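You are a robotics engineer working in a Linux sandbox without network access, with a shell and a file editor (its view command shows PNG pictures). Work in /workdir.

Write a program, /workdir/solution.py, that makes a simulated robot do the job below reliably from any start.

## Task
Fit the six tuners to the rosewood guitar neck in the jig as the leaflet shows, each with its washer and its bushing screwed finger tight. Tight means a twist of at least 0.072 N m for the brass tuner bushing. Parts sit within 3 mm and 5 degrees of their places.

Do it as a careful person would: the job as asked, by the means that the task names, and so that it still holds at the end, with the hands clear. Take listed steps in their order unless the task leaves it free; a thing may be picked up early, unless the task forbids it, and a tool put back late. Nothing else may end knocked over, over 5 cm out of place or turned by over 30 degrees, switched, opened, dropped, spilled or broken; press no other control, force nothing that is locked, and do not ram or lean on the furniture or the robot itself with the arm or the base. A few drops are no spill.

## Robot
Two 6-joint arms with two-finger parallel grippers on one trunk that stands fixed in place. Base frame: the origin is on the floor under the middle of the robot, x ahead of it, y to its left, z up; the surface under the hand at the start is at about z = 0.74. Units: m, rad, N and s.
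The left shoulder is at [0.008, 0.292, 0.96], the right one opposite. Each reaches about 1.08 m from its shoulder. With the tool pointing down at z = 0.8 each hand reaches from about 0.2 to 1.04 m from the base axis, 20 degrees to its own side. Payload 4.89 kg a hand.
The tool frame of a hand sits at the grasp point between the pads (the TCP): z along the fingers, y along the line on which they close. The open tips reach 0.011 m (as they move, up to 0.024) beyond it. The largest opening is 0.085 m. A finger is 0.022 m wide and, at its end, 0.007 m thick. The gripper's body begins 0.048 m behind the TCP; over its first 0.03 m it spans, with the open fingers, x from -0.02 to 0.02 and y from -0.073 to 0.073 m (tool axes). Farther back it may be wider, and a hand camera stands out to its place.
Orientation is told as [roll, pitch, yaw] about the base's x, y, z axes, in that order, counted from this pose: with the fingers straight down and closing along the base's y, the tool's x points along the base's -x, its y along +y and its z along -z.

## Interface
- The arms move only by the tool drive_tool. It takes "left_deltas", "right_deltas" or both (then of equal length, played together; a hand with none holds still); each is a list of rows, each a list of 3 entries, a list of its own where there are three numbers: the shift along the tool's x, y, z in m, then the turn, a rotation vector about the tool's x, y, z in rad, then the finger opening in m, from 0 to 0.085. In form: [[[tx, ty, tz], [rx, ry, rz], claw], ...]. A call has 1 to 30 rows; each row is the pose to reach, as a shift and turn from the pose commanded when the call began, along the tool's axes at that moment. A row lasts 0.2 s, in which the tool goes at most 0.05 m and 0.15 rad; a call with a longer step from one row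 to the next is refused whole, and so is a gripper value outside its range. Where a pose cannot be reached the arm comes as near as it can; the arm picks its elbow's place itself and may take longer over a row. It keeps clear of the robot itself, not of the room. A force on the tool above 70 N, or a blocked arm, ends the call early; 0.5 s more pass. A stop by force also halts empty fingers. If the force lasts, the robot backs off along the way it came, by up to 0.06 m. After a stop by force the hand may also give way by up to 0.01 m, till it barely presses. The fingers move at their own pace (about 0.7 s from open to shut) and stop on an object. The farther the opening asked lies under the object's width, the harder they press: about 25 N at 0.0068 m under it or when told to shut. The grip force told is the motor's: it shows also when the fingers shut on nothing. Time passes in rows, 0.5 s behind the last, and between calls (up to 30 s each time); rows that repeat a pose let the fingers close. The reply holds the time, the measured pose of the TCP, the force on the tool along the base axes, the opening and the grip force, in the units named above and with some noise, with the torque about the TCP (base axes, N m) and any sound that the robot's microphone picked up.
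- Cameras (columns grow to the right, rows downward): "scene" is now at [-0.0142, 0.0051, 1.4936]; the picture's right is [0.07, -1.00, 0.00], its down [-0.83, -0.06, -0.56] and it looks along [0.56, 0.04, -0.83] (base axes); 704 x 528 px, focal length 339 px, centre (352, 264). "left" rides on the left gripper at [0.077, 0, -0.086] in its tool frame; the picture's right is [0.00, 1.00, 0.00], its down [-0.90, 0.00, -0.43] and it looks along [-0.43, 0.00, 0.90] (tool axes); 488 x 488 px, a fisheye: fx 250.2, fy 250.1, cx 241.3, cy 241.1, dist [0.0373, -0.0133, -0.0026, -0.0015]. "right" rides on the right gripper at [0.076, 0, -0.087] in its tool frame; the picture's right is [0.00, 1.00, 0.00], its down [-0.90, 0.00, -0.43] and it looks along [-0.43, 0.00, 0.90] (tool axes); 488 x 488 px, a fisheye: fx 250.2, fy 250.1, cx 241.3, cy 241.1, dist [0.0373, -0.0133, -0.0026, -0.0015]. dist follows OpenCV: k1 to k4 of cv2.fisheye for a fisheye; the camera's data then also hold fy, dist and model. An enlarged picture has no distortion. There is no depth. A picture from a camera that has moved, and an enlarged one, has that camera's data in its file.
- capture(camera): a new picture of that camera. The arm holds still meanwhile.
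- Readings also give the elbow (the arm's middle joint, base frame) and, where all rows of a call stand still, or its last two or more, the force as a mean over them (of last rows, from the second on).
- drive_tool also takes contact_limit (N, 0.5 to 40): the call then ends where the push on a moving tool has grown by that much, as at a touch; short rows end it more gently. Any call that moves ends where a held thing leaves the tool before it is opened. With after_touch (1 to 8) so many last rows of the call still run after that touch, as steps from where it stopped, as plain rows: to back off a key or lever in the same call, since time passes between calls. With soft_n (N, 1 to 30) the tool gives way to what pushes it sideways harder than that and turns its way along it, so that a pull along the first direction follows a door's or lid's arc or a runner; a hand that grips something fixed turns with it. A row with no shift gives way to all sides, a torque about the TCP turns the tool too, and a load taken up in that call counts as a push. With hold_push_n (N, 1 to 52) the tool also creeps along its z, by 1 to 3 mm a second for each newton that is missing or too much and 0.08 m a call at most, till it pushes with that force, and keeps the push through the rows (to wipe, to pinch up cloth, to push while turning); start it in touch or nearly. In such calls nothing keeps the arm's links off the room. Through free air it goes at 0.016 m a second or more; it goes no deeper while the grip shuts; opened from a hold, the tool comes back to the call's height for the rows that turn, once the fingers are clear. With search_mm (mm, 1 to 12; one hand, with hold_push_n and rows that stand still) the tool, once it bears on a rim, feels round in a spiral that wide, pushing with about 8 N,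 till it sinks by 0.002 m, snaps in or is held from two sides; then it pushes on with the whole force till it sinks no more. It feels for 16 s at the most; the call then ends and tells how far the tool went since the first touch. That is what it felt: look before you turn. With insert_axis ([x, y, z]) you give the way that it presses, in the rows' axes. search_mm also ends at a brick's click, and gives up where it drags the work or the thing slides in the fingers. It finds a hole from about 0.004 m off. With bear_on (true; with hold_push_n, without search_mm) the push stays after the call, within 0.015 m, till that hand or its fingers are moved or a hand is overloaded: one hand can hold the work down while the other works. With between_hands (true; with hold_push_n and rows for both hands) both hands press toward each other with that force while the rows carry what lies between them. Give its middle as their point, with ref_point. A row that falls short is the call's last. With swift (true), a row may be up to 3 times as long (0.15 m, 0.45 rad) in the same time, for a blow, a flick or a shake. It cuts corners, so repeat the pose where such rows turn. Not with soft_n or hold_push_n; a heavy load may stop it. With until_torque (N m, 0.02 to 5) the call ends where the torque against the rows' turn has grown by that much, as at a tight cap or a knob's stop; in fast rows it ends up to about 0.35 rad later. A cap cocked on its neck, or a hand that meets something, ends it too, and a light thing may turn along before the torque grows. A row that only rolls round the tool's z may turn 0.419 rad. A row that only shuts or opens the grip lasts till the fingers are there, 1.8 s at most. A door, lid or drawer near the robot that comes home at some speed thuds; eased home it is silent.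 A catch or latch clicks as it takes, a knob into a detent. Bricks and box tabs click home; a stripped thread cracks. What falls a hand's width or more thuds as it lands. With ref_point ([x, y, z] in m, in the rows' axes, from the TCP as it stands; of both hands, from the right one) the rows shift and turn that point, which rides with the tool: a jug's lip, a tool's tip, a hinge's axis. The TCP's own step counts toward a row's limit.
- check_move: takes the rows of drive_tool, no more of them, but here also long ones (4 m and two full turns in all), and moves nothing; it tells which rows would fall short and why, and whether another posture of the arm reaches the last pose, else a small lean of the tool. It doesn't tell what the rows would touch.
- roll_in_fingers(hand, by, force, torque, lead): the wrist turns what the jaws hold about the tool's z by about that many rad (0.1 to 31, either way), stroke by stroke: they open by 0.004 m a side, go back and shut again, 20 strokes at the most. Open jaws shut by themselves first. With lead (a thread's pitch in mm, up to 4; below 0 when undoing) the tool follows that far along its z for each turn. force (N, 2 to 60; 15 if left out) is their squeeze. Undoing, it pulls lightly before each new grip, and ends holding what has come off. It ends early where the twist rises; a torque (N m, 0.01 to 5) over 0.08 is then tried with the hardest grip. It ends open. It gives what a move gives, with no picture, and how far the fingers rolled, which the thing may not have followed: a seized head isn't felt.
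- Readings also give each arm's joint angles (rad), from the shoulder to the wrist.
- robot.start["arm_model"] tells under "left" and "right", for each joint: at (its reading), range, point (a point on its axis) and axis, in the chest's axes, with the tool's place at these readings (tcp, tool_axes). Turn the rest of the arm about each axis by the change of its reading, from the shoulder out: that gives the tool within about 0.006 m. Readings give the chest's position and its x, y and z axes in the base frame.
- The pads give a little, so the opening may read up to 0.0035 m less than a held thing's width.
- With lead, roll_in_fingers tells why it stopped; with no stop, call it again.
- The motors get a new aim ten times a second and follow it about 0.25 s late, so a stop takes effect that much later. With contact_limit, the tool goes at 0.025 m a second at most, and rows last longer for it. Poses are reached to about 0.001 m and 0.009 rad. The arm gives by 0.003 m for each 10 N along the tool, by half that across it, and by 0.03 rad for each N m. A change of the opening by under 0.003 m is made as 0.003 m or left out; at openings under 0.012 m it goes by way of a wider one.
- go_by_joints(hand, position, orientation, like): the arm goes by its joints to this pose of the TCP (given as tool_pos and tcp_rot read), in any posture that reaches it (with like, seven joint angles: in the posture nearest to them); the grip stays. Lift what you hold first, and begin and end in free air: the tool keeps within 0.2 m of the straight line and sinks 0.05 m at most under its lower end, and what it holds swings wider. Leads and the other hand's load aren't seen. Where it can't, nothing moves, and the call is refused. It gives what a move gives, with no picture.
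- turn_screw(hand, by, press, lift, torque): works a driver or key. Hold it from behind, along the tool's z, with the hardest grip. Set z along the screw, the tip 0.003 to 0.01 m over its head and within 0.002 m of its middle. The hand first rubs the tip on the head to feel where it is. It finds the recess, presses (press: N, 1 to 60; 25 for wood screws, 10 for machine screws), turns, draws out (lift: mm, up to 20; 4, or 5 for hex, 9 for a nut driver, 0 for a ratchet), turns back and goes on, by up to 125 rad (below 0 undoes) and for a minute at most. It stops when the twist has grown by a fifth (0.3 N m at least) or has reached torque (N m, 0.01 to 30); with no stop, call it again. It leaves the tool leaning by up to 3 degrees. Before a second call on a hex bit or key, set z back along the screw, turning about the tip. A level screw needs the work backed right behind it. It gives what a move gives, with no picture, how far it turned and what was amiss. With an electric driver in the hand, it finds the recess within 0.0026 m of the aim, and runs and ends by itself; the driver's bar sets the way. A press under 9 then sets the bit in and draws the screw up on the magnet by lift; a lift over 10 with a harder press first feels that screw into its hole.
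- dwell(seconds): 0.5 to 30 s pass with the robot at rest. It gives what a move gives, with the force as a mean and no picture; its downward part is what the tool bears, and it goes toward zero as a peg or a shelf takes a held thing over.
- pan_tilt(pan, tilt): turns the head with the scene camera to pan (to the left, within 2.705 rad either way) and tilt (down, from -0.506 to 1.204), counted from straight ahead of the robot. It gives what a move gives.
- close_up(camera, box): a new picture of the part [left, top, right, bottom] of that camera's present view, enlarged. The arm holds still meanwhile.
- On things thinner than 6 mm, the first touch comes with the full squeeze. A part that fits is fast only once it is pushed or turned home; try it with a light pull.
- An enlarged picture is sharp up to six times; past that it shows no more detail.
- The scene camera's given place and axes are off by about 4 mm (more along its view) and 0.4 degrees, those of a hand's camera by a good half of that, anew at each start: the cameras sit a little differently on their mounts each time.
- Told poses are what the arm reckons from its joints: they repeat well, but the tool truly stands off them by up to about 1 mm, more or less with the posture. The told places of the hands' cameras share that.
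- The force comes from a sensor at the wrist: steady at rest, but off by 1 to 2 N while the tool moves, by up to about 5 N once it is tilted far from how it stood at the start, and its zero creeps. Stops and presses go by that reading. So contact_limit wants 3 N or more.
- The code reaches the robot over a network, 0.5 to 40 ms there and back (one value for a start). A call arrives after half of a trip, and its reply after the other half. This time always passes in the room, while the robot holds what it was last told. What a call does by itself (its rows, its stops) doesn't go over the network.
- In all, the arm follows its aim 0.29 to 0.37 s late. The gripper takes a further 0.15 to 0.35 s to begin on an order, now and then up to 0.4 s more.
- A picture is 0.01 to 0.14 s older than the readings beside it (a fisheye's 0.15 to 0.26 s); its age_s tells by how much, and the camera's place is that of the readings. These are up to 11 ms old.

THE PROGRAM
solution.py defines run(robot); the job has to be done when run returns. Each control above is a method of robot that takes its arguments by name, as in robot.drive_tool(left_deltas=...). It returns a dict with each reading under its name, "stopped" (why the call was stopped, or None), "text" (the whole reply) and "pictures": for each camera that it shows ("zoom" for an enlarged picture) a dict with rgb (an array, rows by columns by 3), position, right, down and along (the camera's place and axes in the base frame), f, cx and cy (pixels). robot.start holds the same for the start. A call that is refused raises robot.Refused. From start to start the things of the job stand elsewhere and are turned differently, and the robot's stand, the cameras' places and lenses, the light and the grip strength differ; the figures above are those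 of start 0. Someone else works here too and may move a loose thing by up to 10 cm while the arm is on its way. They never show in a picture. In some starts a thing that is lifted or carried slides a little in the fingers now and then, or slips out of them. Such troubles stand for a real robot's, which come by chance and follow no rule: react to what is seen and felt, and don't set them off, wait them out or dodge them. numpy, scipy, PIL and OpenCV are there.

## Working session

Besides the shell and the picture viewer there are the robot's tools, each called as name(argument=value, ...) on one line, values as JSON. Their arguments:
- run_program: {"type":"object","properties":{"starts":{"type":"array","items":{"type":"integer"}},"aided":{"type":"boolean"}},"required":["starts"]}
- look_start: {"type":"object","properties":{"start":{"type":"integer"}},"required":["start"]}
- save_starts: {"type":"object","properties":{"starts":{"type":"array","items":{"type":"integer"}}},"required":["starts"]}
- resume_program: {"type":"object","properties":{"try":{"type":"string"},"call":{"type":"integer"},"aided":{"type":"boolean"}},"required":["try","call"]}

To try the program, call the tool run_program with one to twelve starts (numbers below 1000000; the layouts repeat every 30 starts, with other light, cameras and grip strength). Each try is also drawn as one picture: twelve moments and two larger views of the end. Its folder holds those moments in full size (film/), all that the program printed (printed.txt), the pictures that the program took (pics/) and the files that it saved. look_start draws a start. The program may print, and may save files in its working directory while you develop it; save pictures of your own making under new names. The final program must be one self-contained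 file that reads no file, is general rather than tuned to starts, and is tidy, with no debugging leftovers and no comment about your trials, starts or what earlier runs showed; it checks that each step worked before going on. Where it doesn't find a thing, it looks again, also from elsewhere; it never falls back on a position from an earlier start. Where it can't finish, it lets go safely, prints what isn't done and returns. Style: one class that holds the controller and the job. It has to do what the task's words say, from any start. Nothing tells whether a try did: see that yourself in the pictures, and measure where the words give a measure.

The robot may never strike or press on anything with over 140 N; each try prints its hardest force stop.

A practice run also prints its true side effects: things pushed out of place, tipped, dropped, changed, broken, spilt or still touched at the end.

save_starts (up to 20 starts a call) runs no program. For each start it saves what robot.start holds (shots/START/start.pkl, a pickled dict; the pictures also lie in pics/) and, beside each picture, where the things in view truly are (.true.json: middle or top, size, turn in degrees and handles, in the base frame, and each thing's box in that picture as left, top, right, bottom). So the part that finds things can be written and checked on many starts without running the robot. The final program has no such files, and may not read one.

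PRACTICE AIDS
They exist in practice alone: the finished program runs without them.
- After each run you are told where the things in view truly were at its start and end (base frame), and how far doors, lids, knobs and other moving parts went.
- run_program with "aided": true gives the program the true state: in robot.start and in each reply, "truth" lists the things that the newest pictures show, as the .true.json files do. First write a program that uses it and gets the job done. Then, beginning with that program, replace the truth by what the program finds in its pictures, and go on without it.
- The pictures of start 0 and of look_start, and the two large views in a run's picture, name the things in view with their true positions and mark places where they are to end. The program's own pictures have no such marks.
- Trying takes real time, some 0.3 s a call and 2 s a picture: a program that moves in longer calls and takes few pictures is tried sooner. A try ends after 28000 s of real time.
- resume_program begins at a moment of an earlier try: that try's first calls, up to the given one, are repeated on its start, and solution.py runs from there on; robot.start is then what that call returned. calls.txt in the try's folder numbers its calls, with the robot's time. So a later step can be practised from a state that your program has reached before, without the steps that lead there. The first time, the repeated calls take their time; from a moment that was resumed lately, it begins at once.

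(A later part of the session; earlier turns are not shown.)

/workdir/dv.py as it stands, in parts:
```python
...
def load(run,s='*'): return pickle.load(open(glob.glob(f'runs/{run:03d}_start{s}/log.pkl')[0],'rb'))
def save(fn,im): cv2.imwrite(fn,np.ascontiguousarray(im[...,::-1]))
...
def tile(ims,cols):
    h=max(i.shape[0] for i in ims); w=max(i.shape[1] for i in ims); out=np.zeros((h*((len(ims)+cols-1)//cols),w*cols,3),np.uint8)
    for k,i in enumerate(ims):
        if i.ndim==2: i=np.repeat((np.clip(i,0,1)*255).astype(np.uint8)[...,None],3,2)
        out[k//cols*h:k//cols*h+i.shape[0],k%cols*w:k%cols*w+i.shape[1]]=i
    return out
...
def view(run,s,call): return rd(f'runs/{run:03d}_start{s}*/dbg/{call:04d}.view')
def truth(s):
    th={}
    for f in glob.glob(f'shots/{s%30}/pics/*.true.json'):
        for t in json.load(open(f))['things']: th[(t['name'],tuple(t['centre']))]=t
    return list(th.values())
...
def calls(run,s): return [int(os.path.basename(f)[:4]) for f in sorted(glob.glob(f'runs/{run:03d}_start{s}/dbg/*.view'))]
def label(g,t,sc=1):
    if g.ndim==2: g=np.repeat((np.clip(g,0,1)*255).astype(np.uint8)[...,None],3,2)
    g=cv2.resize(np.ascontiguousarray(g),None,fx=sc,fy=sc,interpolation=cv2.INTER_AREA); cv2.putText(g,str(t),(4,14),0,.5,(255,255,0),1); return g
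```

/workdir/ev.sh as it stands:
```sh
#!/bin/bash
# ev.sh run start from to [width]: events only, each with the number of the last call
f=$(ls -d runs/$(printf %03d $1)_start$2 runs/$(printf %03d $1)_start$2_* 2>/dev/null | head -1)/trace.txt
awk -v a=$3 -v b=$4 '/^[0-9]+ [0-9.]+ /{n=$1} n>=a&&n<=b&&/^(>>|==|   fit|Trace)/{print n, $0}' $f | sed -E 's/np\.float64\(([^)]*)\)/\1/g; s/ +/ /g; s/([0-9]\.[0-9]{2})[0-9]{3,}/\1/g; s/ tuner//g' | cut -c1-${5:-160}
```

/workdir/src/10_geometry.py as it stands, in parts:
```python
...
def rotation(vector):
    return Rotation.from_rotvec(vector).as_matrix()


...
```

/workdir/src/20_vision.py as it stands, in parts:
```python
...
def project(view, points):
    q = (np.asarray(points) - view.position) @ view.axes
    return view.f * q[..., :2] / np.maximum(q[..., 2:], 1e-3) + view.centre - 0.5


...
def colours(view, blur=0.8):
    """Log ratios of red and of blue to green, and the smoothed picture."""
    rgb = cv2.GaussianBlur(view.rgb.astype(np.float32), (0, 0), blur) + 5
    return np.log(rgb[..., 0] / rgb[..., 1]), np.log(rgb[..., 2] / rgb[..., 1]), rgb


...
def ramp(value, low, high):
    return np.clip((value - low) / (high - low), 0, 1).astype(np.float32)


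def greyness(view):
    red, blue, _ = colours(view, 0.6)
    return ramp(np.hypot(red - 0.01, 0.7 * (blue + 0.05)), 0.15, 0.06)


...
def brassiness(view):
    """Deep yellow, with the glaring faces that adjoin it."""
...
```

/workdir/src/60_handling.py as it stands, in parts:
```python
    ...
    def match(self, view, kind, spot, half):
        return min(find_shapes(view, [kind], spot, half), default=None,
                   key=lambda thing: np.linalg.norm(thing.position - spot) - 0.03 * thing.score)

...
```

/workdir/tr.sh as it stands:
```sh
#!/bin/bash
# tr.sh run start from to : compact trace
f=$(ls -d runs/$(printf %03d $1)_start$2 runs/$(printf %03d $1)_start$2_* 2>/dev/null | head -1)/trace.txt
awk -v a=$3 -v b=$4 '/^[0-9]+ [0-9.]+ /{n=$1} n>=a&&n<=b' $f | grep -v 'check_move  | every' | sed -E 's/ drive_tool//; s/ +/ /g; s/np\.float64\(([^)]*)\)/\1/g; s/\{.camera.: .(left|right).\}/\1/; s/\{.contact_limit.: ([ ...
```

View /workdir/v/b.png

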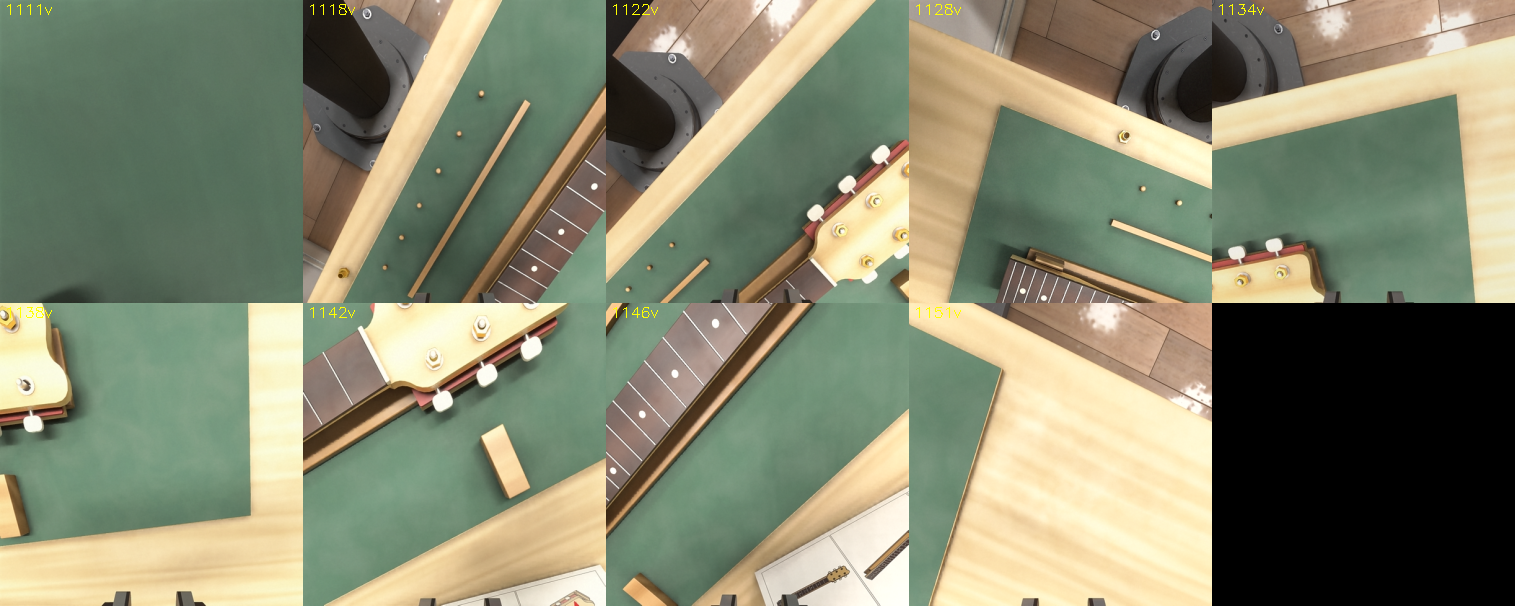

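View /workdir/v/a.png

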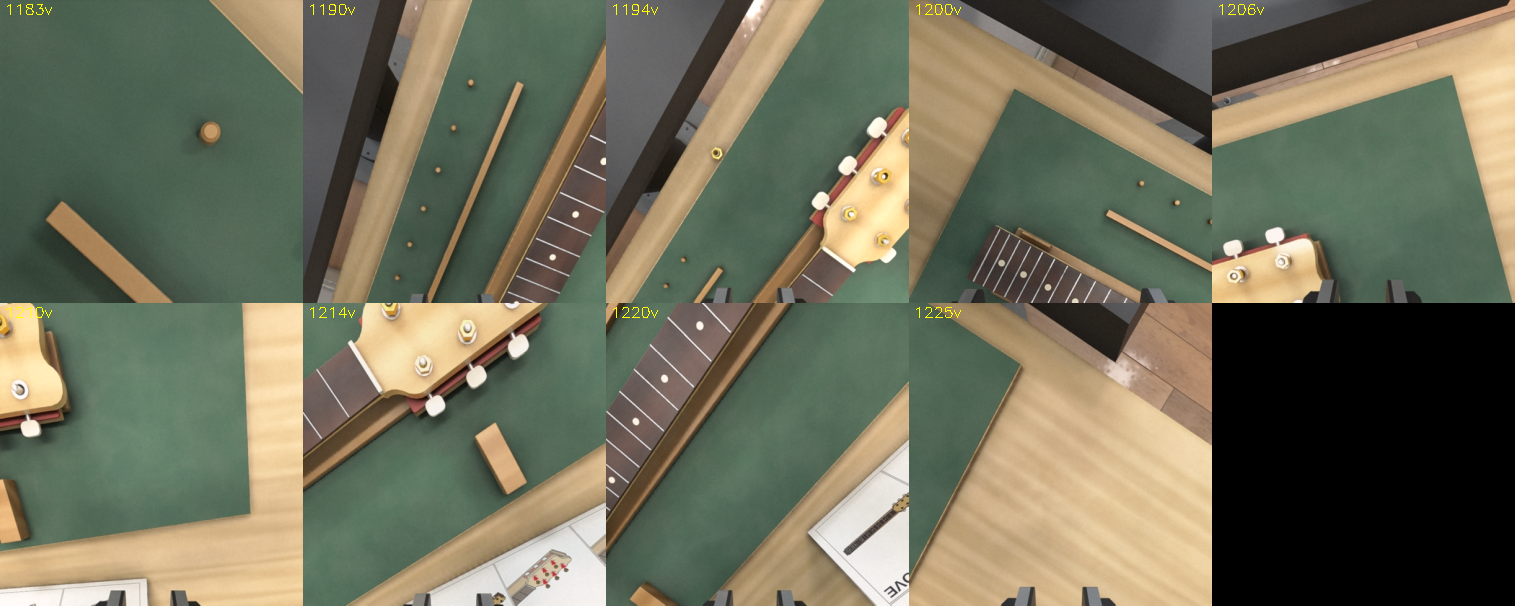

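```bash
cd /workdir; cat > t.py <<'E'
from dv import *
cases=[(32,12,[.35-.02,-.36,.746],[1118,1128]),(32,18,[.214,.129,.747],None)]
ims=[]
def crop(v,p,r=30):
    u=project(v,np.array(p)).round().astype(int); 
    return u
import re
out=[]
for run,s,c,uv in [(32,12,1118,(66,440)),(32,12,1128,(348,218)),(32,18,1194,(178,247))]:
    v=view(run,s,c); red,blue,rgb=colours(v)
    x,y=uv; sl=np.s_[max(y-24,0):y+24,x-24:x+24]
    out+= [cv2.resize(a,None,fx=5,fy=5,interpolation=cv2.INTER_NEAREST) for a in (v.rgb[sl],brassiness(v)[sl],ramp(blue[sl],0,-1.2),ramp(red[sl],0,.6))]
    print(c,'bg',np.median(red[sl]),np.median(blue[sl]),np.median(rgb[sl],axis=(0,1)),'min blue',blue[sl].min())
for c in calls(32,18):
    if 900<c<945:
        v=view(32,18,c); u=project(v,np.array([.214,.129,.747])).round().astype(int)
        if (u>24).all() and (u<464).all():
            red,blue,rgb=colours(v); k=int(v.f/np.linalg.norm(v.position-[.214,.129,.747])*.018)
            sl=np.s_[max(u[1]-k,0):u[1]+k,max(u[0]-k,0):u[0]+k]; print(c,'bg',np.median(red[sl]),np.median(blue[sl]))
            out+= [cv2.resize(a,(240,240),interpolation=cv2.INTER_NEAREST) for a in (v.rgb[sl],brassiness(v)[sl],ramp(blue[sl],0,-1.2),ramp(red[sl],0,.6))]
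save('v/a.png',tile(out,8)[:,:1920])
E
python3 t.py; ./ev.sh 32 18 900 990 220 | grep -v ' fit '
```

```text
1118 bg 0.14607146 -0.27938306 [224.1074 193.1614 145.807 ] min blue -1.8996648
1128 bg 0.09210773 -0.20255324 [257.5595 234.5067 190.0649] min blue -1.0542386
1194 bg 0.14783084 -0.25004566 [187.9683 161.959  123.0482] min blue -0.76432145
921 bg 0.14571628 -0.2510533
926 bg 0.16297257 -0.26265305
936 bg 0.15712845 -0.27274472
912 >> head [ 0.8059 -0.082 6.3892] 25.41 0.90
912 == checkpoint 912 ('fit_bushing', (3,))
917 >> seen [('bass', [0.378, 0.337, 0.749], 0.6)]
921 >> seen [('upended bushing', [0.215, 0.129, 0.749], 0.31), ('bass', [0.378, 0.337, 0.749], 0.6)]
926 >> close [('bushing', 0.22), ('tilted bushing', 0.28), ('upright bushing', 0.42), ('upended bushing', 0.47)]
926 >> grasps left [(1.2, 315, 0, -5), (1.8, 315, 0, -7), (2.0, 330, 0, -9), (2.2, 135, 0, 5)]
936 >> fits [('upright bushing', -15.6, 0.57), ('upended bushing', -9.5, 0.97)]
938 >> TROUBLE something is in the way of the upended bushing
939 == checkpoint 939 ('fit_bushing', (3,))
948 >> head [0. 0. 4.] 0.0 0.0
953 >> seen [('bass', [0.378, 0.337, 0.749], 0.6)]
957 >> seen [('bass', [0.378, 0.337, 0.749], 0.6)]
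961 >> seen [('bass', [0.378, 0.337, 0.749], 0.6)]
967 >> seen [('bushing', [0.277, -0.312, 0.749], 0.71), ('tilted bushing', [0.265, -0.241, 0.749], 0.5), ('bushing', [0.265, -0.228, 0.749], 0.33), ('bass', [0.378, 0.337, 0.749], 0.6)]
972 >> close [('bushing', 0.99), ('tilted bushing', 0.89), ('upright bushing', 0.3), ('upended bushing', 0.29)]
975 >> grasps left [(0.6, 90, 0, 0), (1.0, 180, 0, -5), (1.0, 0, 0, 0), (1.1, 180, 0, 5)]
984 >> fits [('bushing', -0.7, 0.81), ('tilted bushing', -2.2, 0.84)]
```

View /workdir/v/a.png

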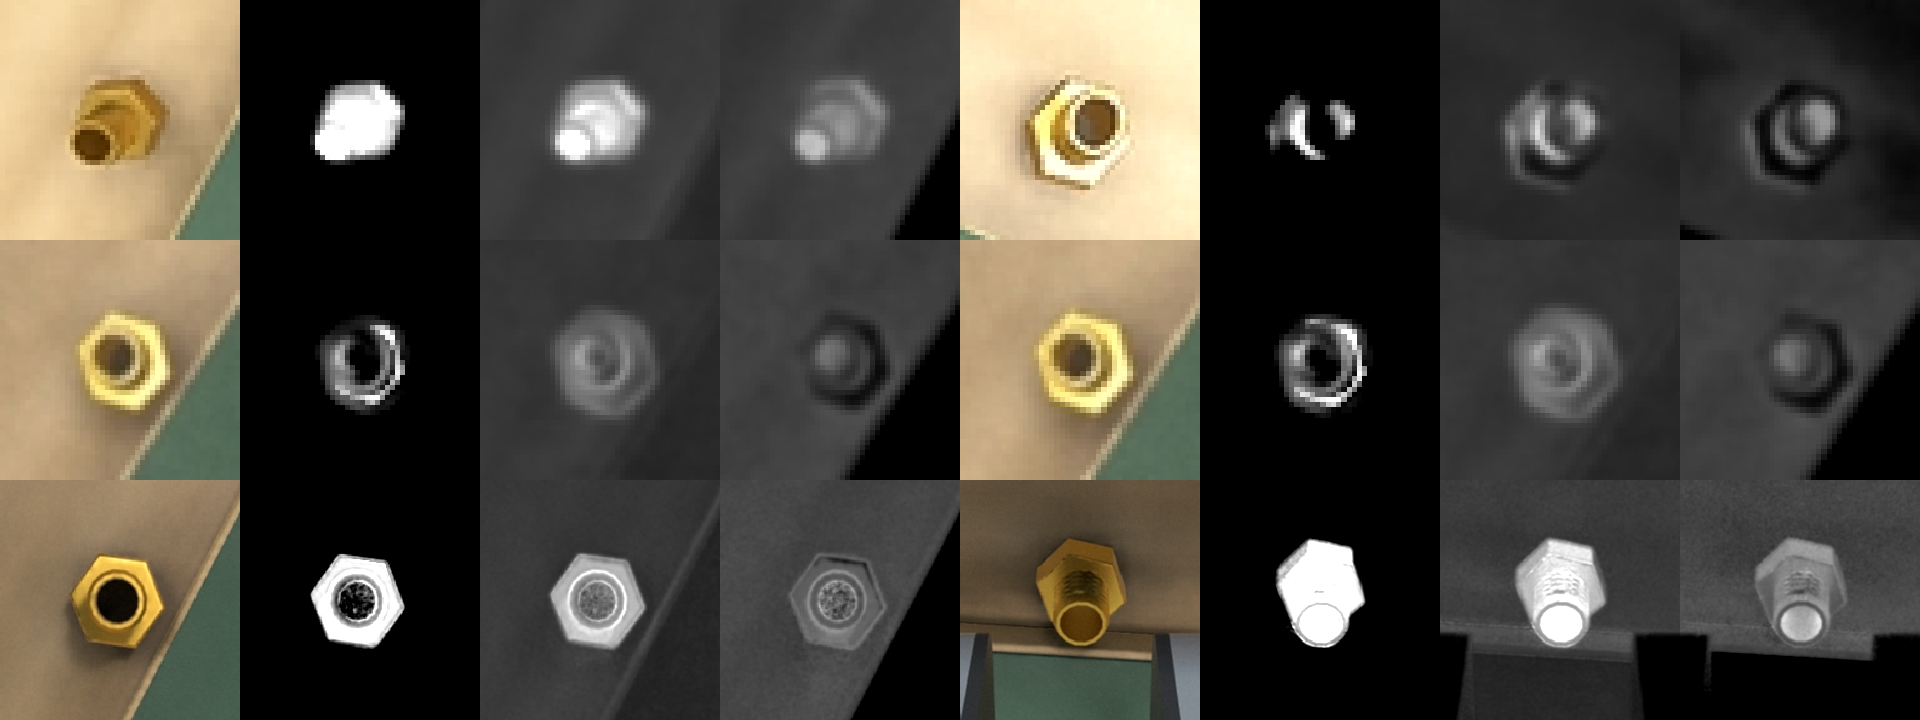

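```bash
cd /workdir; ./tr.sh 32 11 1128 1150 330 | grep -v '^T\|fit '; grep -c leant runs/032_*/trace.txt; ls runs/032_start11 runs/032_start11/film | head -40; sed -n 1147,1148p runs/032_start11/calls.txt | cut -c1-300
```

```text
1130 1319.4 r [ 369.9 -250.2 952.4 498. 381. -3. ] w68.8 g0.0 F[-1.2, 0.4, -0.3] M[-0.06, -0.16, 0.04] 
1131 1319.4 close_up right
>> seen [('bass tuner', [0.524, 0.342, 0.749], 0.61), ('bass tuner', [0.438, 0.156, 0.778], 0.62)]
1133 1322.4 r [ 380. -439.9 1079.1 5. -2. -2. ] w68.8 g0.0 F[0.3, 0.5, -1.1] M[-0.06, 0.06, 0.01] 
1136 1324.6 l [ 398.1 320. 968.4 -290. 379. -5. ] w22.1 g0.0 F[2.6, 2.6, -1.3] M[-0.33, 0.39, 0.2] 
1137 1324.6 close_up left
>> seen [('bass tuner', [0.524, 0.342, 0.749], 0.61), ('bass tuner', [0.438, 0.156, 0.778], 0.62)]
1140 1327.2 l [ 566.3 344.6 989.3 -147. 138. 4. ] w22.1 g0.1 F[1.8, 2.1, -1.5] M[-0.3, 0.29, 0.07] 
1141 1327.2 close_up left
>> seen [('bass tuner', [0.524, 0.342, 0.749], 0.61), ('bass tuner', [0.438, 0.156, 0.778], 0.62)]
1144 1330.2 l [ 557.7 101.1 990.6 -571. 136. -4. ] w22.1 g0.0 F[2.6, 2.0, -0.7] M[-0.28, 0.38, 0.08] 
1145 1330.2 close_up left
>> seen [('bass tuner', [0.524, 0.342, 0.749], 0.61), ('bass tuner', [0.438, 0.156, 0.778], 0.62)]
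1147 1333.3 r [ 698.2 -439.4 1079.2 -3. 4. 3. ] w68.8 g0.0 F[-0.2, 0.4, -0.6] M[-0.07, -0.03, 0.02] | the right forearm leant on something, up to 19 N stops so far: 1 the arm was blocked; the commanded pose is now the measured one
>> TROUBLE the right arm was stopped on its way
== checkpoint 1147 ('fit_bushing', (5,))
1149 1335.3 l [ 410.9 248.8 859.7 -873. -6. 3. ] w22.1 g0.1 F[2.7, 2.0, -1.0] M[-0.29, 0.4, 0.01] | the right forearm leant on something, up to 5 N stops so far: 1
1150 1336.7 l [ 411.1 248.5 851.2 -871. -2. 3. ] w22.1 g0.1 F[2.9, 2.0, -0.2] M[-0.29, 0.41, 0.01] | stops so far: 1
runs/032_start11/trace.txt:75
runs/032_start12/trace.txt:3
runs/032_start14/trace.txt:67
runs/032_start15/trace.txt:0
runs/032_start16/trace.txt:13
runs/032_start18/trace.txt:6
runs/032_start19/trace.txt:0
runs/032_start22/trace.txt:0
runs/032_start5/trace.txt:1
runs/032_start6/trace.txt:39
runs/032_start7/trace.txt:23
runs/032_start9/trace.txt:0
runs/032_start11:
calls.txt
dbg
film
film.png
pics
printed.txt
solution.py
trace.txt

runs/032_start11/film:
00_0s.png
01_43s.png
02_93s.png
03_135s.png
04_210s.png
05_326s.png
06_500s.png
07_651s.png
08_811s.png
09_949s.png
10_1231s.png
11_1464s.png
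1147 1333.3 s drive_tool
1148 1333.3 s check_move
```

```bash
cd /workdir; cat > leant.py <<'E'
import sys,glob,re,collections
for run in sys.argv[1:]:
  for f in sorted(glob.glob(f'runs/{int(run):03d}_start*/trace.txt')):
    L=[l for l in open(f) if re.match(r'\d+ [\d.]+ ',l)]
    pose={'l':None,'r':None}; groups=[]
    for l in L:
        for h,p in re.findall(r' ([lr]) \[([^\]]*)\]',l): pose[h]=np=[round(float(x)) for x in p.split()]
        m=re.findall(r'the (\w+ [\w ]+?) (?:leant|struck|rammed|hit)[^,]*, up to (\d+) N',l)
        if m:
            n=int(l.split()[0])
            if groups and n-groups[-1][1]<12 and groups[-1][2]==m[0][0]: groups[-1][1]=n; groups[-1][3]=max(groups[-1][3],int(m[0][1]))
            else: groups.append([n,n,m[0][0],int(m[0][1]),dict(pose)])
    for g in groups: print(f.split('/')[1],*g)
E
python3 leant.py 32 | cut -c1-170; grep -l leant runs/0[0-2]*/trace.txt runs/03[01]*/trace.txt | wc -l; grep -ho '| the [a-z ]*, up to' runs/*/trace.txt | sort | uniq -c
```

```text
032_start11 483 544 right forearm 15 {'l': [437, 172, 899, -578, 141, 0], 'r': [701, -439, 1080, 0, 2, 3]}
032_start11 649 657 right forearm 11 {'l': [381, 440, 1079, -5, -2, 0], 'r': [701, -439, 1080, 0, 2, 3]}
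032_start11 670 681 right forearm 5 {'l': [294, -220, 860, -1574, 0, -2], 'r': [700, -439, 1080, -2, -4, 3]}
032_start11 720 724 right forearm 4 {'l': [388, 352, 859, 1571, -2, -2], 'r': [700, -439, 1080, -2, -4, 3]}
032_start11 736 736 right forearm 5 {'l': [389, 363, 865, -1588, -785, 0], 'r': [700, -439, 1080, -2, -4, 3]}
032_start11 765 765 right forearm 6 {'l': [302, 85, 990, -948, 142, 2], 'r': [700, -439, 1080, -2, -4, 3]}
032_start11 799 799 right forearm 4 {'l': [385, 353, 858, 4, -2, -2], 'r': [700, -439, 1080, -2, -4, 3]}
032_start11 811 811 right forearm 4 {'l': [385, 363, 864, -1567, -782, 5], 'r': [700, -439, 1080, -2, -4, 3]}
032_start11 864 875 right forearm 5 {'l': [387, 353, 786, 1571, -4, 3], 'r': [700, -439, 1080, -2, -4, 3]}
032_start11 887 887 right forearm 5 {'l': [387, 362, 865, -1548, -784, 5], 'r': [700, -439, 1080, -2, -4, 3]}
032_start11 918 918 right forearm 5 {'l': [446, 341, 989, -208, 140, 2], 'r': [700, -439, 1080, -2, -4, 3]}
032_start11 946 946 right forearm 5 {'l': [388, 351, 859, 2, -4, -4], 'r': [700, -439, 1080, -2, -4, 3]}
032_start11 958 958 right forearm 4 {'l': [388, 361, 865, -1595, -786, 2], 'r': [700, -439, 1080, -2, -4, 3]}
032_start11 1039 1039 right forearm 4 {'l': [379, 440, 1080, -2, 0, -2], 'r': [700, -439, 1080, -2, -4, 3]}
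032_start11 1051 1051 right forearm 7 {'l': [379, 440, 1080, -2, 0, -2], 'r': [700, -440, 1080, 2, 0, 0]}
032_start11 1147 1149 right forearm 19 {'l': [558, 101, 991, -571, 136, -4], 'r': [698, -439, 1079, -3, 4, 3]}
032_start11 1168 1168 right forearm 4 {'l': [303, 84, 989, -947, 142, 0], 'r': [698, -439, 1079, -3, 4, 3]}
032_start11 1191 1262 right forearm 15 {'l': [558, 101, 990, -571, 140, -2], 'r': [700, -440, 1080, 4, -2, 2]}
032_start12 1260 1260 right forearm 5 {'l': [511, 250, 860, -874, -3, -2], 'r': [700, -440, 1080, 4, 2, -2]}
032_start12 1278 1278 right forearm 4 {'l': [380, 440, 1080, 0, 4, 2], 'r': [700, -440, 1080, 4, 2, -2]}
032_start12 1365 1365 right forearm 5 {'l': [414, 92, 983, -752, 140, -2], 'r': [700, -440, 1079, -2, -2, 4]}
032_start14 429 520 right forearm 18 {'l': [438, 169, 888, -580, 141, -4], 'r': [701, -440, 1080, 2, -4, 3]}
032_start14 595 606 right forearm 11 {'l': [380, 439, 1080, -3, 0, -2], 'r': [701, -440, 1080, 2, -4, 3]}
032_start14 903 903 right forearm 9 {'l': [380, 440, 1080, 2, 2, 4], 'r': [700, -440, 1080, 0, 0, 0]}
032_start14 937 937 right forearm 7 {'l': [392, 411, 858, 2, -3, 0], 'r': [700, -440, 1080, 0, 0, 0]}
032_start14 1070 1086 right forearm 9 {'l': [380, 439, 1080, -2, 0, 2], 'r': [700, -441, 1080, 4, 0, -1]}
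032_start14 1320 1320 right forearm 26 {'l': [560, 98, 980, -567, 138, -5], 'r': [696, -440, 1079, 2, 10, 0]}
032_start14 1426 1426 right forearm 4 {'l': [378, 611, 969, 543, 274, -5], 'r': [700, -439, 1080, 0, -2, -2]}
032_start14 1479 1518 right forearm 12 {'l': [558, 98, 980, -574, 138, -3], 'r': [700, -439, 1080, 3, 4, 3]}
032_start14 1577 1577 right forearm 15 {'l': [388, 371, 773, 1567, 1250, 0], 'r': [700, -440, 1080, 4, 0, -2]}
032_start16 451 475 right forearm 9 {'l': [294, -144, 996, -1180, 138, -4], 'r': [700, -440, 1079, 0, 5, 4]}
032_start18 1325 1325 right forearm 4 {'l': [377, 611, 971, 543, 281, 0], 'r': [700, -440, 1080, 2, 2, 0]}
032_start18 1476 1493 right forearm 10 {'l': [559, 99, 982, -571, 145, 0], 'r': [700, -440, 1080, -3, 0, 2]}
032_start5 567 567 right forearm 4 {'l': [380, 440, 1079, -2, 0, -2], 'r': [700, -440, 1080, 2, 0, 0]}
032_start6 380 444 right forearm 9 {'l': [587, 101, 859, -1576, 4, 2], 'r': [700, -440, 1080, 0, -2, 2]}
032_start6 472 472 right forearm 5 {'l': [492, 249, 859, -326, 0, 0], 'r': [700, -440, 1080, 0, -2, 2]}
032_start6 537 537 right forearm 4 {'l': [493, 205, 859, -379, -2, 4], 'r': [700, -440, 1080, 0, -2, 2]}
032_start6 567 567 right forearm 4 {'l': [492, 249, 859, -305, -2, 0], 'r': [700, -440, 1080, 0, -2, 2]}
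032_start6 660 660 right forearm 5 {'l': [588, 353, 859, 4, -3, 0], 'r': [700, -440, 1080, 0, -2, 2]}
032_start6 736 736 right forearm 4 {'l': [587, 353, 860, -4, -2, 0], 'r': [700, -440, 1080, 0, -2, 2]}
032_start6 850 850 right forearm 6 {'l': [593, 395, 859, 1, -1, 2], 'r': [700, -440, 1080, 0, -2, 2]}
032_start6 931 931 right forearm 5 {'l': [586, 354, 859, -5, -5, -5], 'r': [700, -440, 1080, 0, -2, 2]}
032_start6 1049 1049 right forearm 5 {'l': [588, 352, 860, -2, -4, 2], 'r': [700, -440, 1080, 0, -2, 2]}
032_start6 1092 1092 right forearm 5 {'l': [518, 95, 982, -617, 140, 4], 'r': [700, -440, 1080, 0, -2, 2]}
032_start7 408 445 right forearm 14 {'l': [543, 178, 890, -464, 139, -2], 'r': [700, -440, 1080, -2, 0, 0]}
032_start7 584 595 right forearm 6 {'l': [396, -219, 860, -1573, 2, -2], 'r': [699, -440, 1080, -2, 0, 0]}
7
    305 | the right forearm leant on something, up to
```

```bash
cd /workdir; python3 - <<'E'
import cv2,numpy as np
a=[cv2.imread(f) for f in ('runs/032_start11/film/06_500s.png','runs/032_start6/film/06_501s.png') ]
import glob
fs=[sorted(glob.glob(f'runs/032_start{s}/film/*'))[k] for s,k in ((11,6),(14,6),(6,6))]
a=[cv2.imread(f) for f in fs]; print([x.shape for x in a],fs)
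cv2.imwrite('v/a.png',np.hstack([cv2.resize(x,None,fx=600/x.shape[1],fy=600/x.shape[1]) for x in a]))
E
grep -l leant runs/0[0-2]*/trace.txt runs/03[01]*/trace.txt; python3 leant.py 27 28 29 30 26 25 24| cut -c1-170 | head -20
```

```text
[(400, 640, 3), (400, 640, 3), (400, 640, 3)] ['runs/032_start11/film/06_500s.png', 'runs/032_start14/film/06_595s.png', 'runs/032_start6/film/06_473s.png']
runs/028_start2/trace.txt
runs/028_start20/trace.txt
runs/028_start21/trace.txt
runs/030_start13/trace.txt
runs/030_start2/trace.txt
runs/031_start13/trace.txt
runs/031_start23/trace.txt
028_start2 2 12 right forearm 12 {'l': [700, 440, 1080, 0, 0, 0], 'r': [700, -440, 1080, 2, -2, 0]}
028_start2 29 48 right forearm 6 {'l': [687, 201, 860, 4, -3, -2], 'r': [700, -440, 1080, 2, -2, 0]}
028_start2 77 77 right forearm 5 {'l': [614, 444, 854, 42, 138, -4], 'r': [700, -440, 1080, 2, 0, 2]}
028_start2 103 103 right forearm 4 {'l': [663, 316, 854, -167, 138, 3], 'r': [700, -440, 1080, 2, 0, 2]}
028_start2 157 157 right forearm 4 {'l': [599, 419, 853, 0, 138, 3], 'r': [700, -440, 1080, 2, 0, 2]}
028_start2 254 263 right forearm 16 {'l': [686, 100, 861, -1571, -4, -2], 'r': [699, -439, 1081, 2, 0, 5]}
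028_start2 765 775 right forearm 8 {'l': [700, 439, 1079, 2, 0, 2], 'r': [699, -439, 1080, 5, -2, 5]}
028_start20 442 442 right forearm 11 {'l': [381, 440, 1080, -7, 2, 2], 'r': [699, -439, 1080, 3, -2, 3]}
028_start21 38 38 right forearm 6 {'l': [700, 440, 1080, 3, -4, -1], 'r': [700, -440, 1080, -2, -4, 0]}
030_start13 47 47 right forearm 9 {'l': [438, 204, 832, -4, 0, 2], 'r': [700, -440, 1080, 2, 0, 0]}
030_start2 4 12 right forearm 12 {'l': [700, 440, 1080, 0, 0, 0], 'r': [700, -440, 1080, 0, -2, 0]}
030_start2 49 49 right forearm 4 {'l': [658, 345, 984, -124, 140, -2], 'r': [700, -440, 1080, 0, -2, 0]}
030_start2 168 168 right forearm 4 {'l': [659, 345, 984, -129, 143, 0], 'r': [700, -440, 1080, 0, -2, 0]}[ WARN:0@0.012] global loadsave.cpp:275 findDecoder imread_('runs/032_start6/film/06_501s.png'): can't open/read file: check file path/integrity
```

View /workdir/v/a.png

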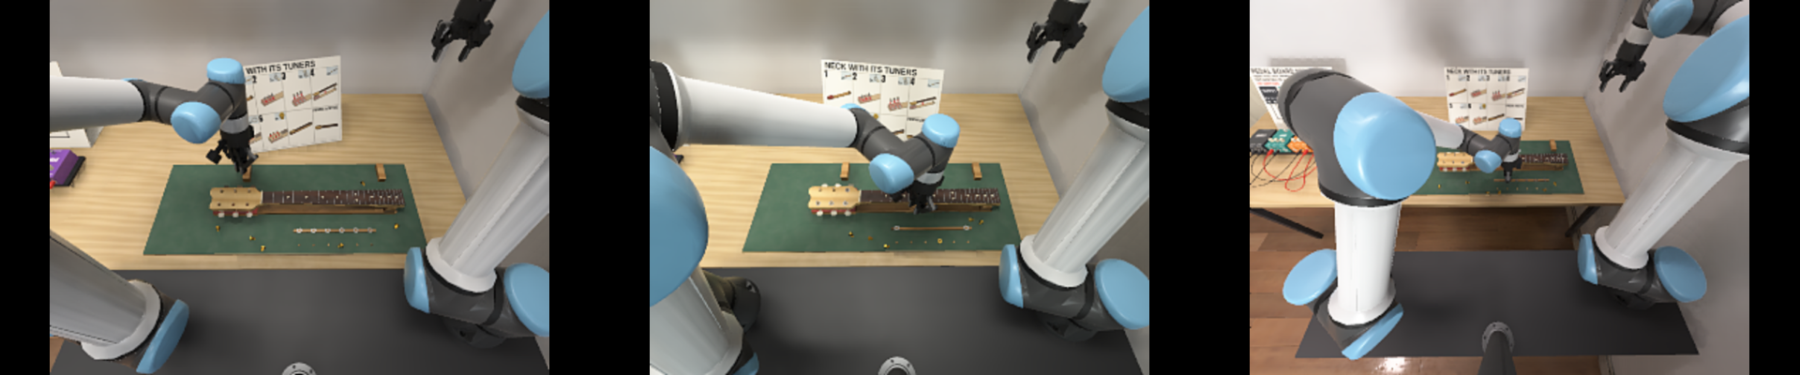

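```bash
cd /workdir; cat > t.py <<'E'
from dv import *
from scipy.optimize import least_squares
S=pickle.load(open('shots/0/start.pkl','rb')); m=S['arm_model']['right']; C=np.array(S['chest position'])
for k in m: print(k,np.round(m[k],3).tolist())
def fk(q):
    P=np.array(m['point'],float)+C; A=np.array(m['axis'],float); t=np.array(m['tcp'])+C; R=np.array(m['tool_axes'],float)
    for j in range(len(P)):
        r=rotation(A[j]*(q[j]-m['at'][j])); P[j+1:]=(P[j+1:]-P[j])@r.T+P[j]; A[j+1:]=A[j+1:]@r.T; t=r@(t-P[j])+P[j]; R=R@r.T
    return P,A,t,R
R0=fk(m['at'])[3]
for p in [(.7,-.44,1.08),(.38,-.44,1.08),(.7,-.36,1.08),(.38,-.38,1.08),(.7,-.33,1.15),(.64,-.398,.995),(.3,-.37,.78),(.7,-.37,.78)]:
    n=len(m['at']); free=[j for j in range(n) if m['range'][j][1]-m['range'][j][0]>.1]
    def full(x): q=np.array(m['at'],float); q[free]=x; return q
    q=full(least_squares(lambda x:np.r_[fk(full(x))[2]-p,(fk(full(x))[3]-R0).ravel()],np.array(m['at'])[free]).x)
    print(p,np.round(fk(q)[0],2).tolist())
import glob
for s in range(30):
    S=pickle.load(open(f'shots/{s}/start.pkl','rb')); print(s,S['right_tool_pos'],S['left_tool_pos'],[t['centre'][:2] for t in truth(s) if 'neck' in t['name']][:1]) if s<10 else 0
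E
python3 t.py
```

```text
at [-0.195, 0.232, 0.0, 1.694, 1.926, 1.571, -0.198]
range [[-2.967, 2.967], [-1.658, 1.955], [0.0, 0.0], [0.035, 2.862], [-1.152, 4.765], [-2.967, 2.967], [-3.054, 3.054]]
point [[0.06, -0.42, 0.0], [0.087, -0.285, 0.0], [0.087, -0.285, 0.0], [0.157, -0.432, 0.414], [0.518, -0.503, 0.277], [0.542, -0.379, 0.277], [0.64, -0.398, 0.177]]
axis [[0.0, 0.0, 1.0], [0.194, 0.981, 0.0], [0.0, 0.0, 0.0], [0.194, 0.981, 0.0], [-0.194, -0.981, 0.0], [-0.981, 0.194, 0.001], [-0.001, -0.0, -1.0]]Traceback (most recent call last):
  File "/workdir/t.py", line 4, in <module>
    for k in m: print(k,np.round(m[k],3).tolist())
                        ~~~~~~~~^^^^^^^^
    return _wrapfunc(a, 'round', decimals=decimals, out=out)
    return _wrapit(obj, method, *args, **kwds)
    result = getattr(arr, method)(*args, **kwds)
numpy._core._exceptions._UFuncOutputCastingError: Cannot cast ufunc 'multiply' output from dtype('float64') to dtype('bool') with casting rule 'same_kind'
```

```bash
cd /workdir; sed -i 's/^for k in m: print.*$//' t.py; python3 t.py
```

```text
(0.7, -0.44, 1.08) [[0.06, -0.42, 0.96], [0.09, -0.29, 0.96], [0.09, -0.29, 0.96], [0.19, -0.45, 1.36], [0.57, -0.54, 1.32], [0.6, -0.42, 1.32], [0.7, -0.44, 1.22]]
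(0.38, -0.44, 1.08) [[0.06, -0.42, 0.96], [0.13, -0.3, 0.96], [0.13, -0.3, 0.96], [-0.11, -0.32, 1.33], [0.23, -0.5, 1.32], [0.29, -0.39, 1.32], [0.38, -0.44, 1.22]]
(0.7, -0.36, 1.08) [[0.06, -0.42, 0.96], [0.08, -0.28, 0.96], [0.08, -0.28, 0.96], [0.2, -0.43, 1.36], [0.59, -0.47, 1.32], [0.6, -0.35, 1.32], [0.7, -0.36, 1.22]]
(0.38, -0.38, 1.08) [[0.06, -0.42, 0.96], [0.1, -0.29, 0.96], [0.1, -0.29, 0.96], [-0.13, -0.35, 1.34], [0.25, -0.47, 1.32], [0.28, -0.35, 1.32], [0.38, -0.38, 1.22]]
(0.7, -0.33, 1.15) [[0.06, -0.42, 0.96], [0.07, -0.28, 0.96], [0.07, -0.28, 0.96], [0.2, -0.42, 1.36], [0.59, -0.45, 1.39], [0.6, -0.32, 1.39], [0.7, -0.33, 1.29]]
(0.64, -0.398, 0.995) [[0.06, -0.42, 0.96], [0.09, -0.28, 0.96], [0.09, -0.28, 0.96], [0.16, -0.43, 1.37], [0.52, -0.5, 1.24], [0.54, -0.38, 1.24], [0.64, -0.4, 1.14]]
(0.3, -0.37, 0.78) [[0.06, -0.42, 0.96], [0.11, -0.29, 0.96], [0.11, -0.29, 0.96], [0.02, -0.4, 1.38], [0.16, -0.45, 1.02], [0.21, -0.33, 1.02], [0.3, -0.37, 0.92]]
(0.7, -0.37, 0.78) [[0.06, -0.42, 0.96], [0.08, -0.28, 0.96], [0.08, -0.28, 0.96], [0.31, -0.45, 1.3], [0.58, -0.48, 1.02], [0.6, -0.36, 1.02], [0.7, -0.37, 0.92]]
0 [0.6402, -0.3983, 0.9953] [0.5552, 0.074, 1.0805] [[0.614, -0.071]]
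1 [0.5092, -0.3893, 0.9991] [0.4736, -0.0229, 1.101] [[0.514, -0.071]]
2 [0.6174, -0.2516, 1.0766] [0.6787, 0.2515, 1.0354] [[0.814, -0.021]]
3 [0.4837, -0.3698, 0.9934] [0.5544, 0.0823, 1.0541] [[0.564, -0.021]]
4 [0.4125, -0.3798, 1.0769] [0.5603, 0.0227, 1.0265] [[0.514, -0.071]]
5 [0.6764, -0.3514, 0.9993] [0.5374, 0.1613, 1.0333] [[0.514, -0.021]]
6 [0.6788, -0.3539, 1.0479] [0.6437, 0.2031, 1.0224] [[0.714, -0.021]]
7 [0.5921, -0.3719, 1.0376] [0.6021, 0.086, 0.9964] [[0.614, -0.021]]
8 [0.572, -0.4153, 1.0959] [0.5502, 0.1068, 1.0958] [[0.514, -0.021]]
9 [0.52, -0.4987, 1.0677] [0.5605, -0.0116, 1.0667] [[0.514, -0.071]]
```

```bash
cd /workdir; cat > slips.py <<'E'
import sys,glob,re,collections
tot=collections.Counter(); sl=collections.Counter()
for f in sorted(glob.glob('runs/*/trace.txt')):
    if int(f[5:8])<int(sys.argv[1]): continue
    step='?'; w=0; tg=0; ev=[]; g=collections.Counter()
    for l in open(f):
        if l.startswith('== check'): step=l.split('(')[1].split(',')[0] if '(' in l else '?'
        m=re.match(r'(\d+) ([\d.]+) drive_tool.* [lr] \[([^\]]*)\] w([\d.]+) g([\d.]+)',l)
        if m:
            gr=float(m[5])>8 and float(m[4])>3
            if gr and not w: tg=float(m[2]); g[step]+=1
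            if 'left the tool' in l: ev.append((m[1],step,round(float(m[2])-tg,1),w,[round(float(x)) for x in m[3].split()][:3])); sl[step]+=1
            w=float(m[4]) if gr else 0
    if ev: print(f[5:-10],ev,dict(g)); tot+=g
print(tot,sl)
E
python3 slips.py 0 | sed "s/[\"']//g; s/fit_//g" | cut -c1-250
```

```text
010_start1 [(354, tuner, 2.6, 5.8, [396, 276, 826])] {tuner: 13}
028_start1 [(216, tuner, 5.4, 5.8, [376, 294, 860])] {tuner: 9, lower_neck: 1, washer: 4}
028_start11 [(59, tuner, 2.7, 5.6, [251, 284, 824])] {tuner: 4}
028_start17 [(816, set_bushing, 6.5, 13.6, [416, -65, 859])] {tuner: 6, lower_neck: 1, washer: 6, set_bushing: 14, screw_down: 1}
028_start20 [(61, tuner, 4.4, 0, [302, 383, 859])] {tuner: 9, lower_neck: 1, washer: 6, set_bushing: 12, screw_down: 1}
028_start21 [(349, washer, 5.3, 14.5, [763, 9, 857])] {tuner: 6, lower_neck: 1, washer: 6}
029_start7 [(213, calibrate_left, 27.3, 0, [508, 337, 774]), (248, calibrate_left, 71.9, 0, [395, 0, 781]), (297, calibrate_left, 117.8, 0, [381, 0, 776])] {calibrate_left: 4}
030_start0 [(134, calibrate_left, 80.7, 0, [440, 275, 774]), (200, calibrate_left, 160.0, 0, [441, 276, 775])] {calibrate_left: 1}
030_start13 [(170, calibrate_left, 2.0, 14.0, [388, 323, 783]), (196, calibrate_left, 32.0, 0, [389, 326, 774]), (214, calibrate_left, 54.0, 0, [390, 325, 781]), (228, calibrate_left, 3.4, 14.0, [389, 325, 781])] {calibrate_left: 4}
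030_start20 [(194, calibrate_left, 39.8, 0, [373, 313, 774])] {calibrate_left: 2}
031_start0 [(92, calibrate_left, 38.0, 0, [487, 282, 788]), (136, calibrate_left, 117.7, 0, [487, 283, 775]), (147, calibrate_left, 134.0, 0, [487, 280, 778]), (158, calibrate_left, 0.0, 0, [487, 281, 776]), (166, calibrate_left, 12.8, 0, [488, 280, 
031_start13 [(106, calibrate_left, 11.7, 0, [437, 333, 775]), (188, calibrate_left, 27.8, 0, [435, 319, 783]), (202, calibrate_left, 1.8, 13.5, [435, 319, 775]), (215, calibrate_left, 25.3, 0, [434, 315, 780]), (242, calibrate_left, 83.8, 0, [435, 31
031_start17 [(89, calibrate_left, 26.2, 0, [511, 341, 778]), (100, calibrate_left, 49.0, 0, [511, 342, 778]), (118, calibrate_left, 79.0, 0, [511, 341, 775]), (154, calibrate_left, 1.5, 14.1, [511, 334, 777]), (173, calibrate_left, 37.4, 0, [511, 343
031_start20 [(89, calibrate_left, 26.3, 0, [390, 325, 776]), (100, calibrate_left, 54.1, 0, [389, 325, 783]), (120, calibrate_left, 18.6, 0, [390, 327, 785]), (147, calibrate_left, 71.6, 0, [390, 327, 777]), (164, calibrate_left, 100.3, 0, [390, 319,
031_start29 [(94, calibrate_left, 36.9, 0, [457, 234, 774]), (137, calibrate_left, 122.1, 0, [457, 235, 774]), (143, calibrate_left, 140.0, 0, [456, 235, 778]), (149, calibrate_left, 151.6, 0, [456, 235, 780]), (178, calibrate_left, 2.0, 14.0, [457, 
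032_start11 [(326, tuner, 2.5, 19.9, [402, 350, 819])] {tuner: 10, lower_neck: 1, washer: 7, bushing: 13}
032_start14 [(792, bushing, 5.7, 13.6, [380, 326, 863]), (859, bushing, 5.6, 13.9, [407, 318, 864]), (1602, bushing, 2.3, 13.9, [383, 369, 804])] {tuner: 8, lower_neck: 1, washer: 6, bushing: 18}
032_start15 [(124, tuner, 4.3, 0, [310, 335, 859]), (313, tuner, 2.5, 19.9, [485, 277, 819])] {tuner: 9, lower_neck: 1, washer: 6, bushing: 15}
032_start16 [(782, bushing, 6.5, 13.6, [381, 320, 863])] {tuner: 8, lower_neck: 1, washer: 6, bushing: 17}
032_start22 [(86, tuner, 3.8, 5.6, [269, 334, 859])] {tuner: 3}
032_start6 [(83, tuner, 6.2, 20.0, [562, 158, 859]), (603, bushing, 2.7, 14.3, [436, -207, 804])] {tuner: 7, lower_neck: 1, washer: 6, bushing: 15}
032_start7 [(191, tuner, 2.8, 20.0, [453, 432, 818]), (712, bushing, 5.8, 13.6, [357, 131, 859]), (1134, bushing, 7.6, 13.6, [392, 81, 859])] {tuner: 7, lower_neck: 1, washer: 6, bushing: 15}
032_start9 [(205, tuner, 2.7, 19.9, [490, 358, 819])] {tuner: 3}
Counter({bushing: 93, tuner: 89, washer: 59, calibrate_left: 32, set_bushing: 26, tuner: 13, lower_neck: 10, screw_down: 2}) Counter({calibrate_left: 60, tuner: 10, bushing: 7, tuner: 1, set_bushing: 1, washer: 1})
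```

```bash
cd /workdir; cat > t.py <<'E'
from dv import *
out=[]
for run,s,p,lo,hi in [(32,9,[.484,.4,.76],205,331),(32,22,[.284,.371,.76],86,323)]:
    for c in calls(run,s):
        if lo<c<hi:
            v=view(run,s,c); u=project(v,np.array(p)).round().astype(int); d=np.linalg.norm(v.position-p); k=int(v.f/d*.04)
            if (u>k*.7).all() and (u<488-k*.7).all():
                sl=np.s_[max(u[1]-k,0):u[1]+k,max(u[0]-k,0):u[0]+k]
                out+=[label(cv2.resize(a,(230,230),interpolation=cv2.INTER_CUBIC),f'{s} {c}') for a in (v.rgb[sl],greyness(v)[sl])]
for run,s,c in [(29,6,201),(29,6,205)]:
    v=view(run,s,c); out+=[label(cv2.resize(a,(230,230),interpolation=cv2.INTER_AREA),f'{s} {c}') for a in (v.rgb,greyness(v))]
save('v/a.png',tile(out[-24:],8))
E
python3 t.py; ./ev.sh 32 9 205 240 200 | grep -v ' fit '; ./ev.sh 32 22 86 110 200 | grep -v ' fit '; ./ev.sh 32 6 83 135 200 | grep -v ' fit '
```

```text
205 >> TROUBLE the left arm was stopped on its way
208 == checkpoint 208 ('fit_tuner', (2,))
217 >> seated [0. 0. 0.] 0.0 0.0
222 >> seen [('treble', [0.335, 0.148, 0.777], 0.65), ('treble', [0.335, 0.105, 0.777], 0.63), ('treble', [0.428, 0.331, 0.749], 0.87), ('bass', [0.52, 0.275, 0.749], 0.62), ('treble', [0.466, 0.348, 
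227 >> close []
233 >> close [('bass', 0.18), ('treble', 0.13)]
238 >> seen [('treble', [0.263, 0.23, 0.749], 0.91), ('treble', [0.262, 0.288, 0.749], 0.91), ('treble', [0.427, 0.332, 0.749], 0.88), ('treble', [0.236, 0.285, 0.749], 0.64), ('bass', [0.401, 0.336, 
86 >> TROUBLE the left arm was stopped on its way
88 == checkpoint 88 ('fit_tuner', (0,))
97 >> seated [0. 0. 0.] 0.0 0.0
102 >> seen [('treble', [0.395, 0.35, 0.749], 0.89), ('treble', [0.248, 0.388, 0.749], 0.85), ('bass', [0.419, 0.303, 0.749], 0.69), ('treble', [0.394, 0.376, 0.749], 0.63), ('treble', [0.233, 0.342, 
107 >> close [('bass', 0.98), ('treble', 0.34)]
107 >> grasps left [(5.8, 0, 0, 0), (7.2, 300, 0, 0), (7.5, 240, 0, 0), (7.7, 150, 0, 0)]
83 >> TROUBLE the left arm was stopped on its way
85 == checkpoint 85 ('fit_tuner', (0,))
94 >> seated [-0.8658 -0.4789 1.9446] 5.46 0.10
99 >> seen [('bass', [0.554, 0.158, 0.778], 0.83), ('treble', [0.578, 0.168, 0.778], 0.56), ('treble', [0.45, 0.309, 0.749], 0.92), ('bass', [0.447, 0.402, 0.749], 0.92), ('treble', [0.624, 0.44, 0.74
103 >> close [('bass', 0.55), ('treble', 0.24)]
103 >> grasps left [(6.1, 0, 0, 0), (7.5, 240, 0, 0), (7.6, 90, 0, 0), (7.7, 150, 0, 0)]
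108 >> fits [('bass', 23.1, 0.73)]
119 >> held [ 0.3399 -0.1133 29.5941] 0.67
122 >> depth [-0.2121 -0.2107 -1.296 ]
135 >> seated [ 0.6236 -0.1657 -0.8978] -0.95 0.76
135 == checkpoint 135 ('fit_tuner', (1,))
```

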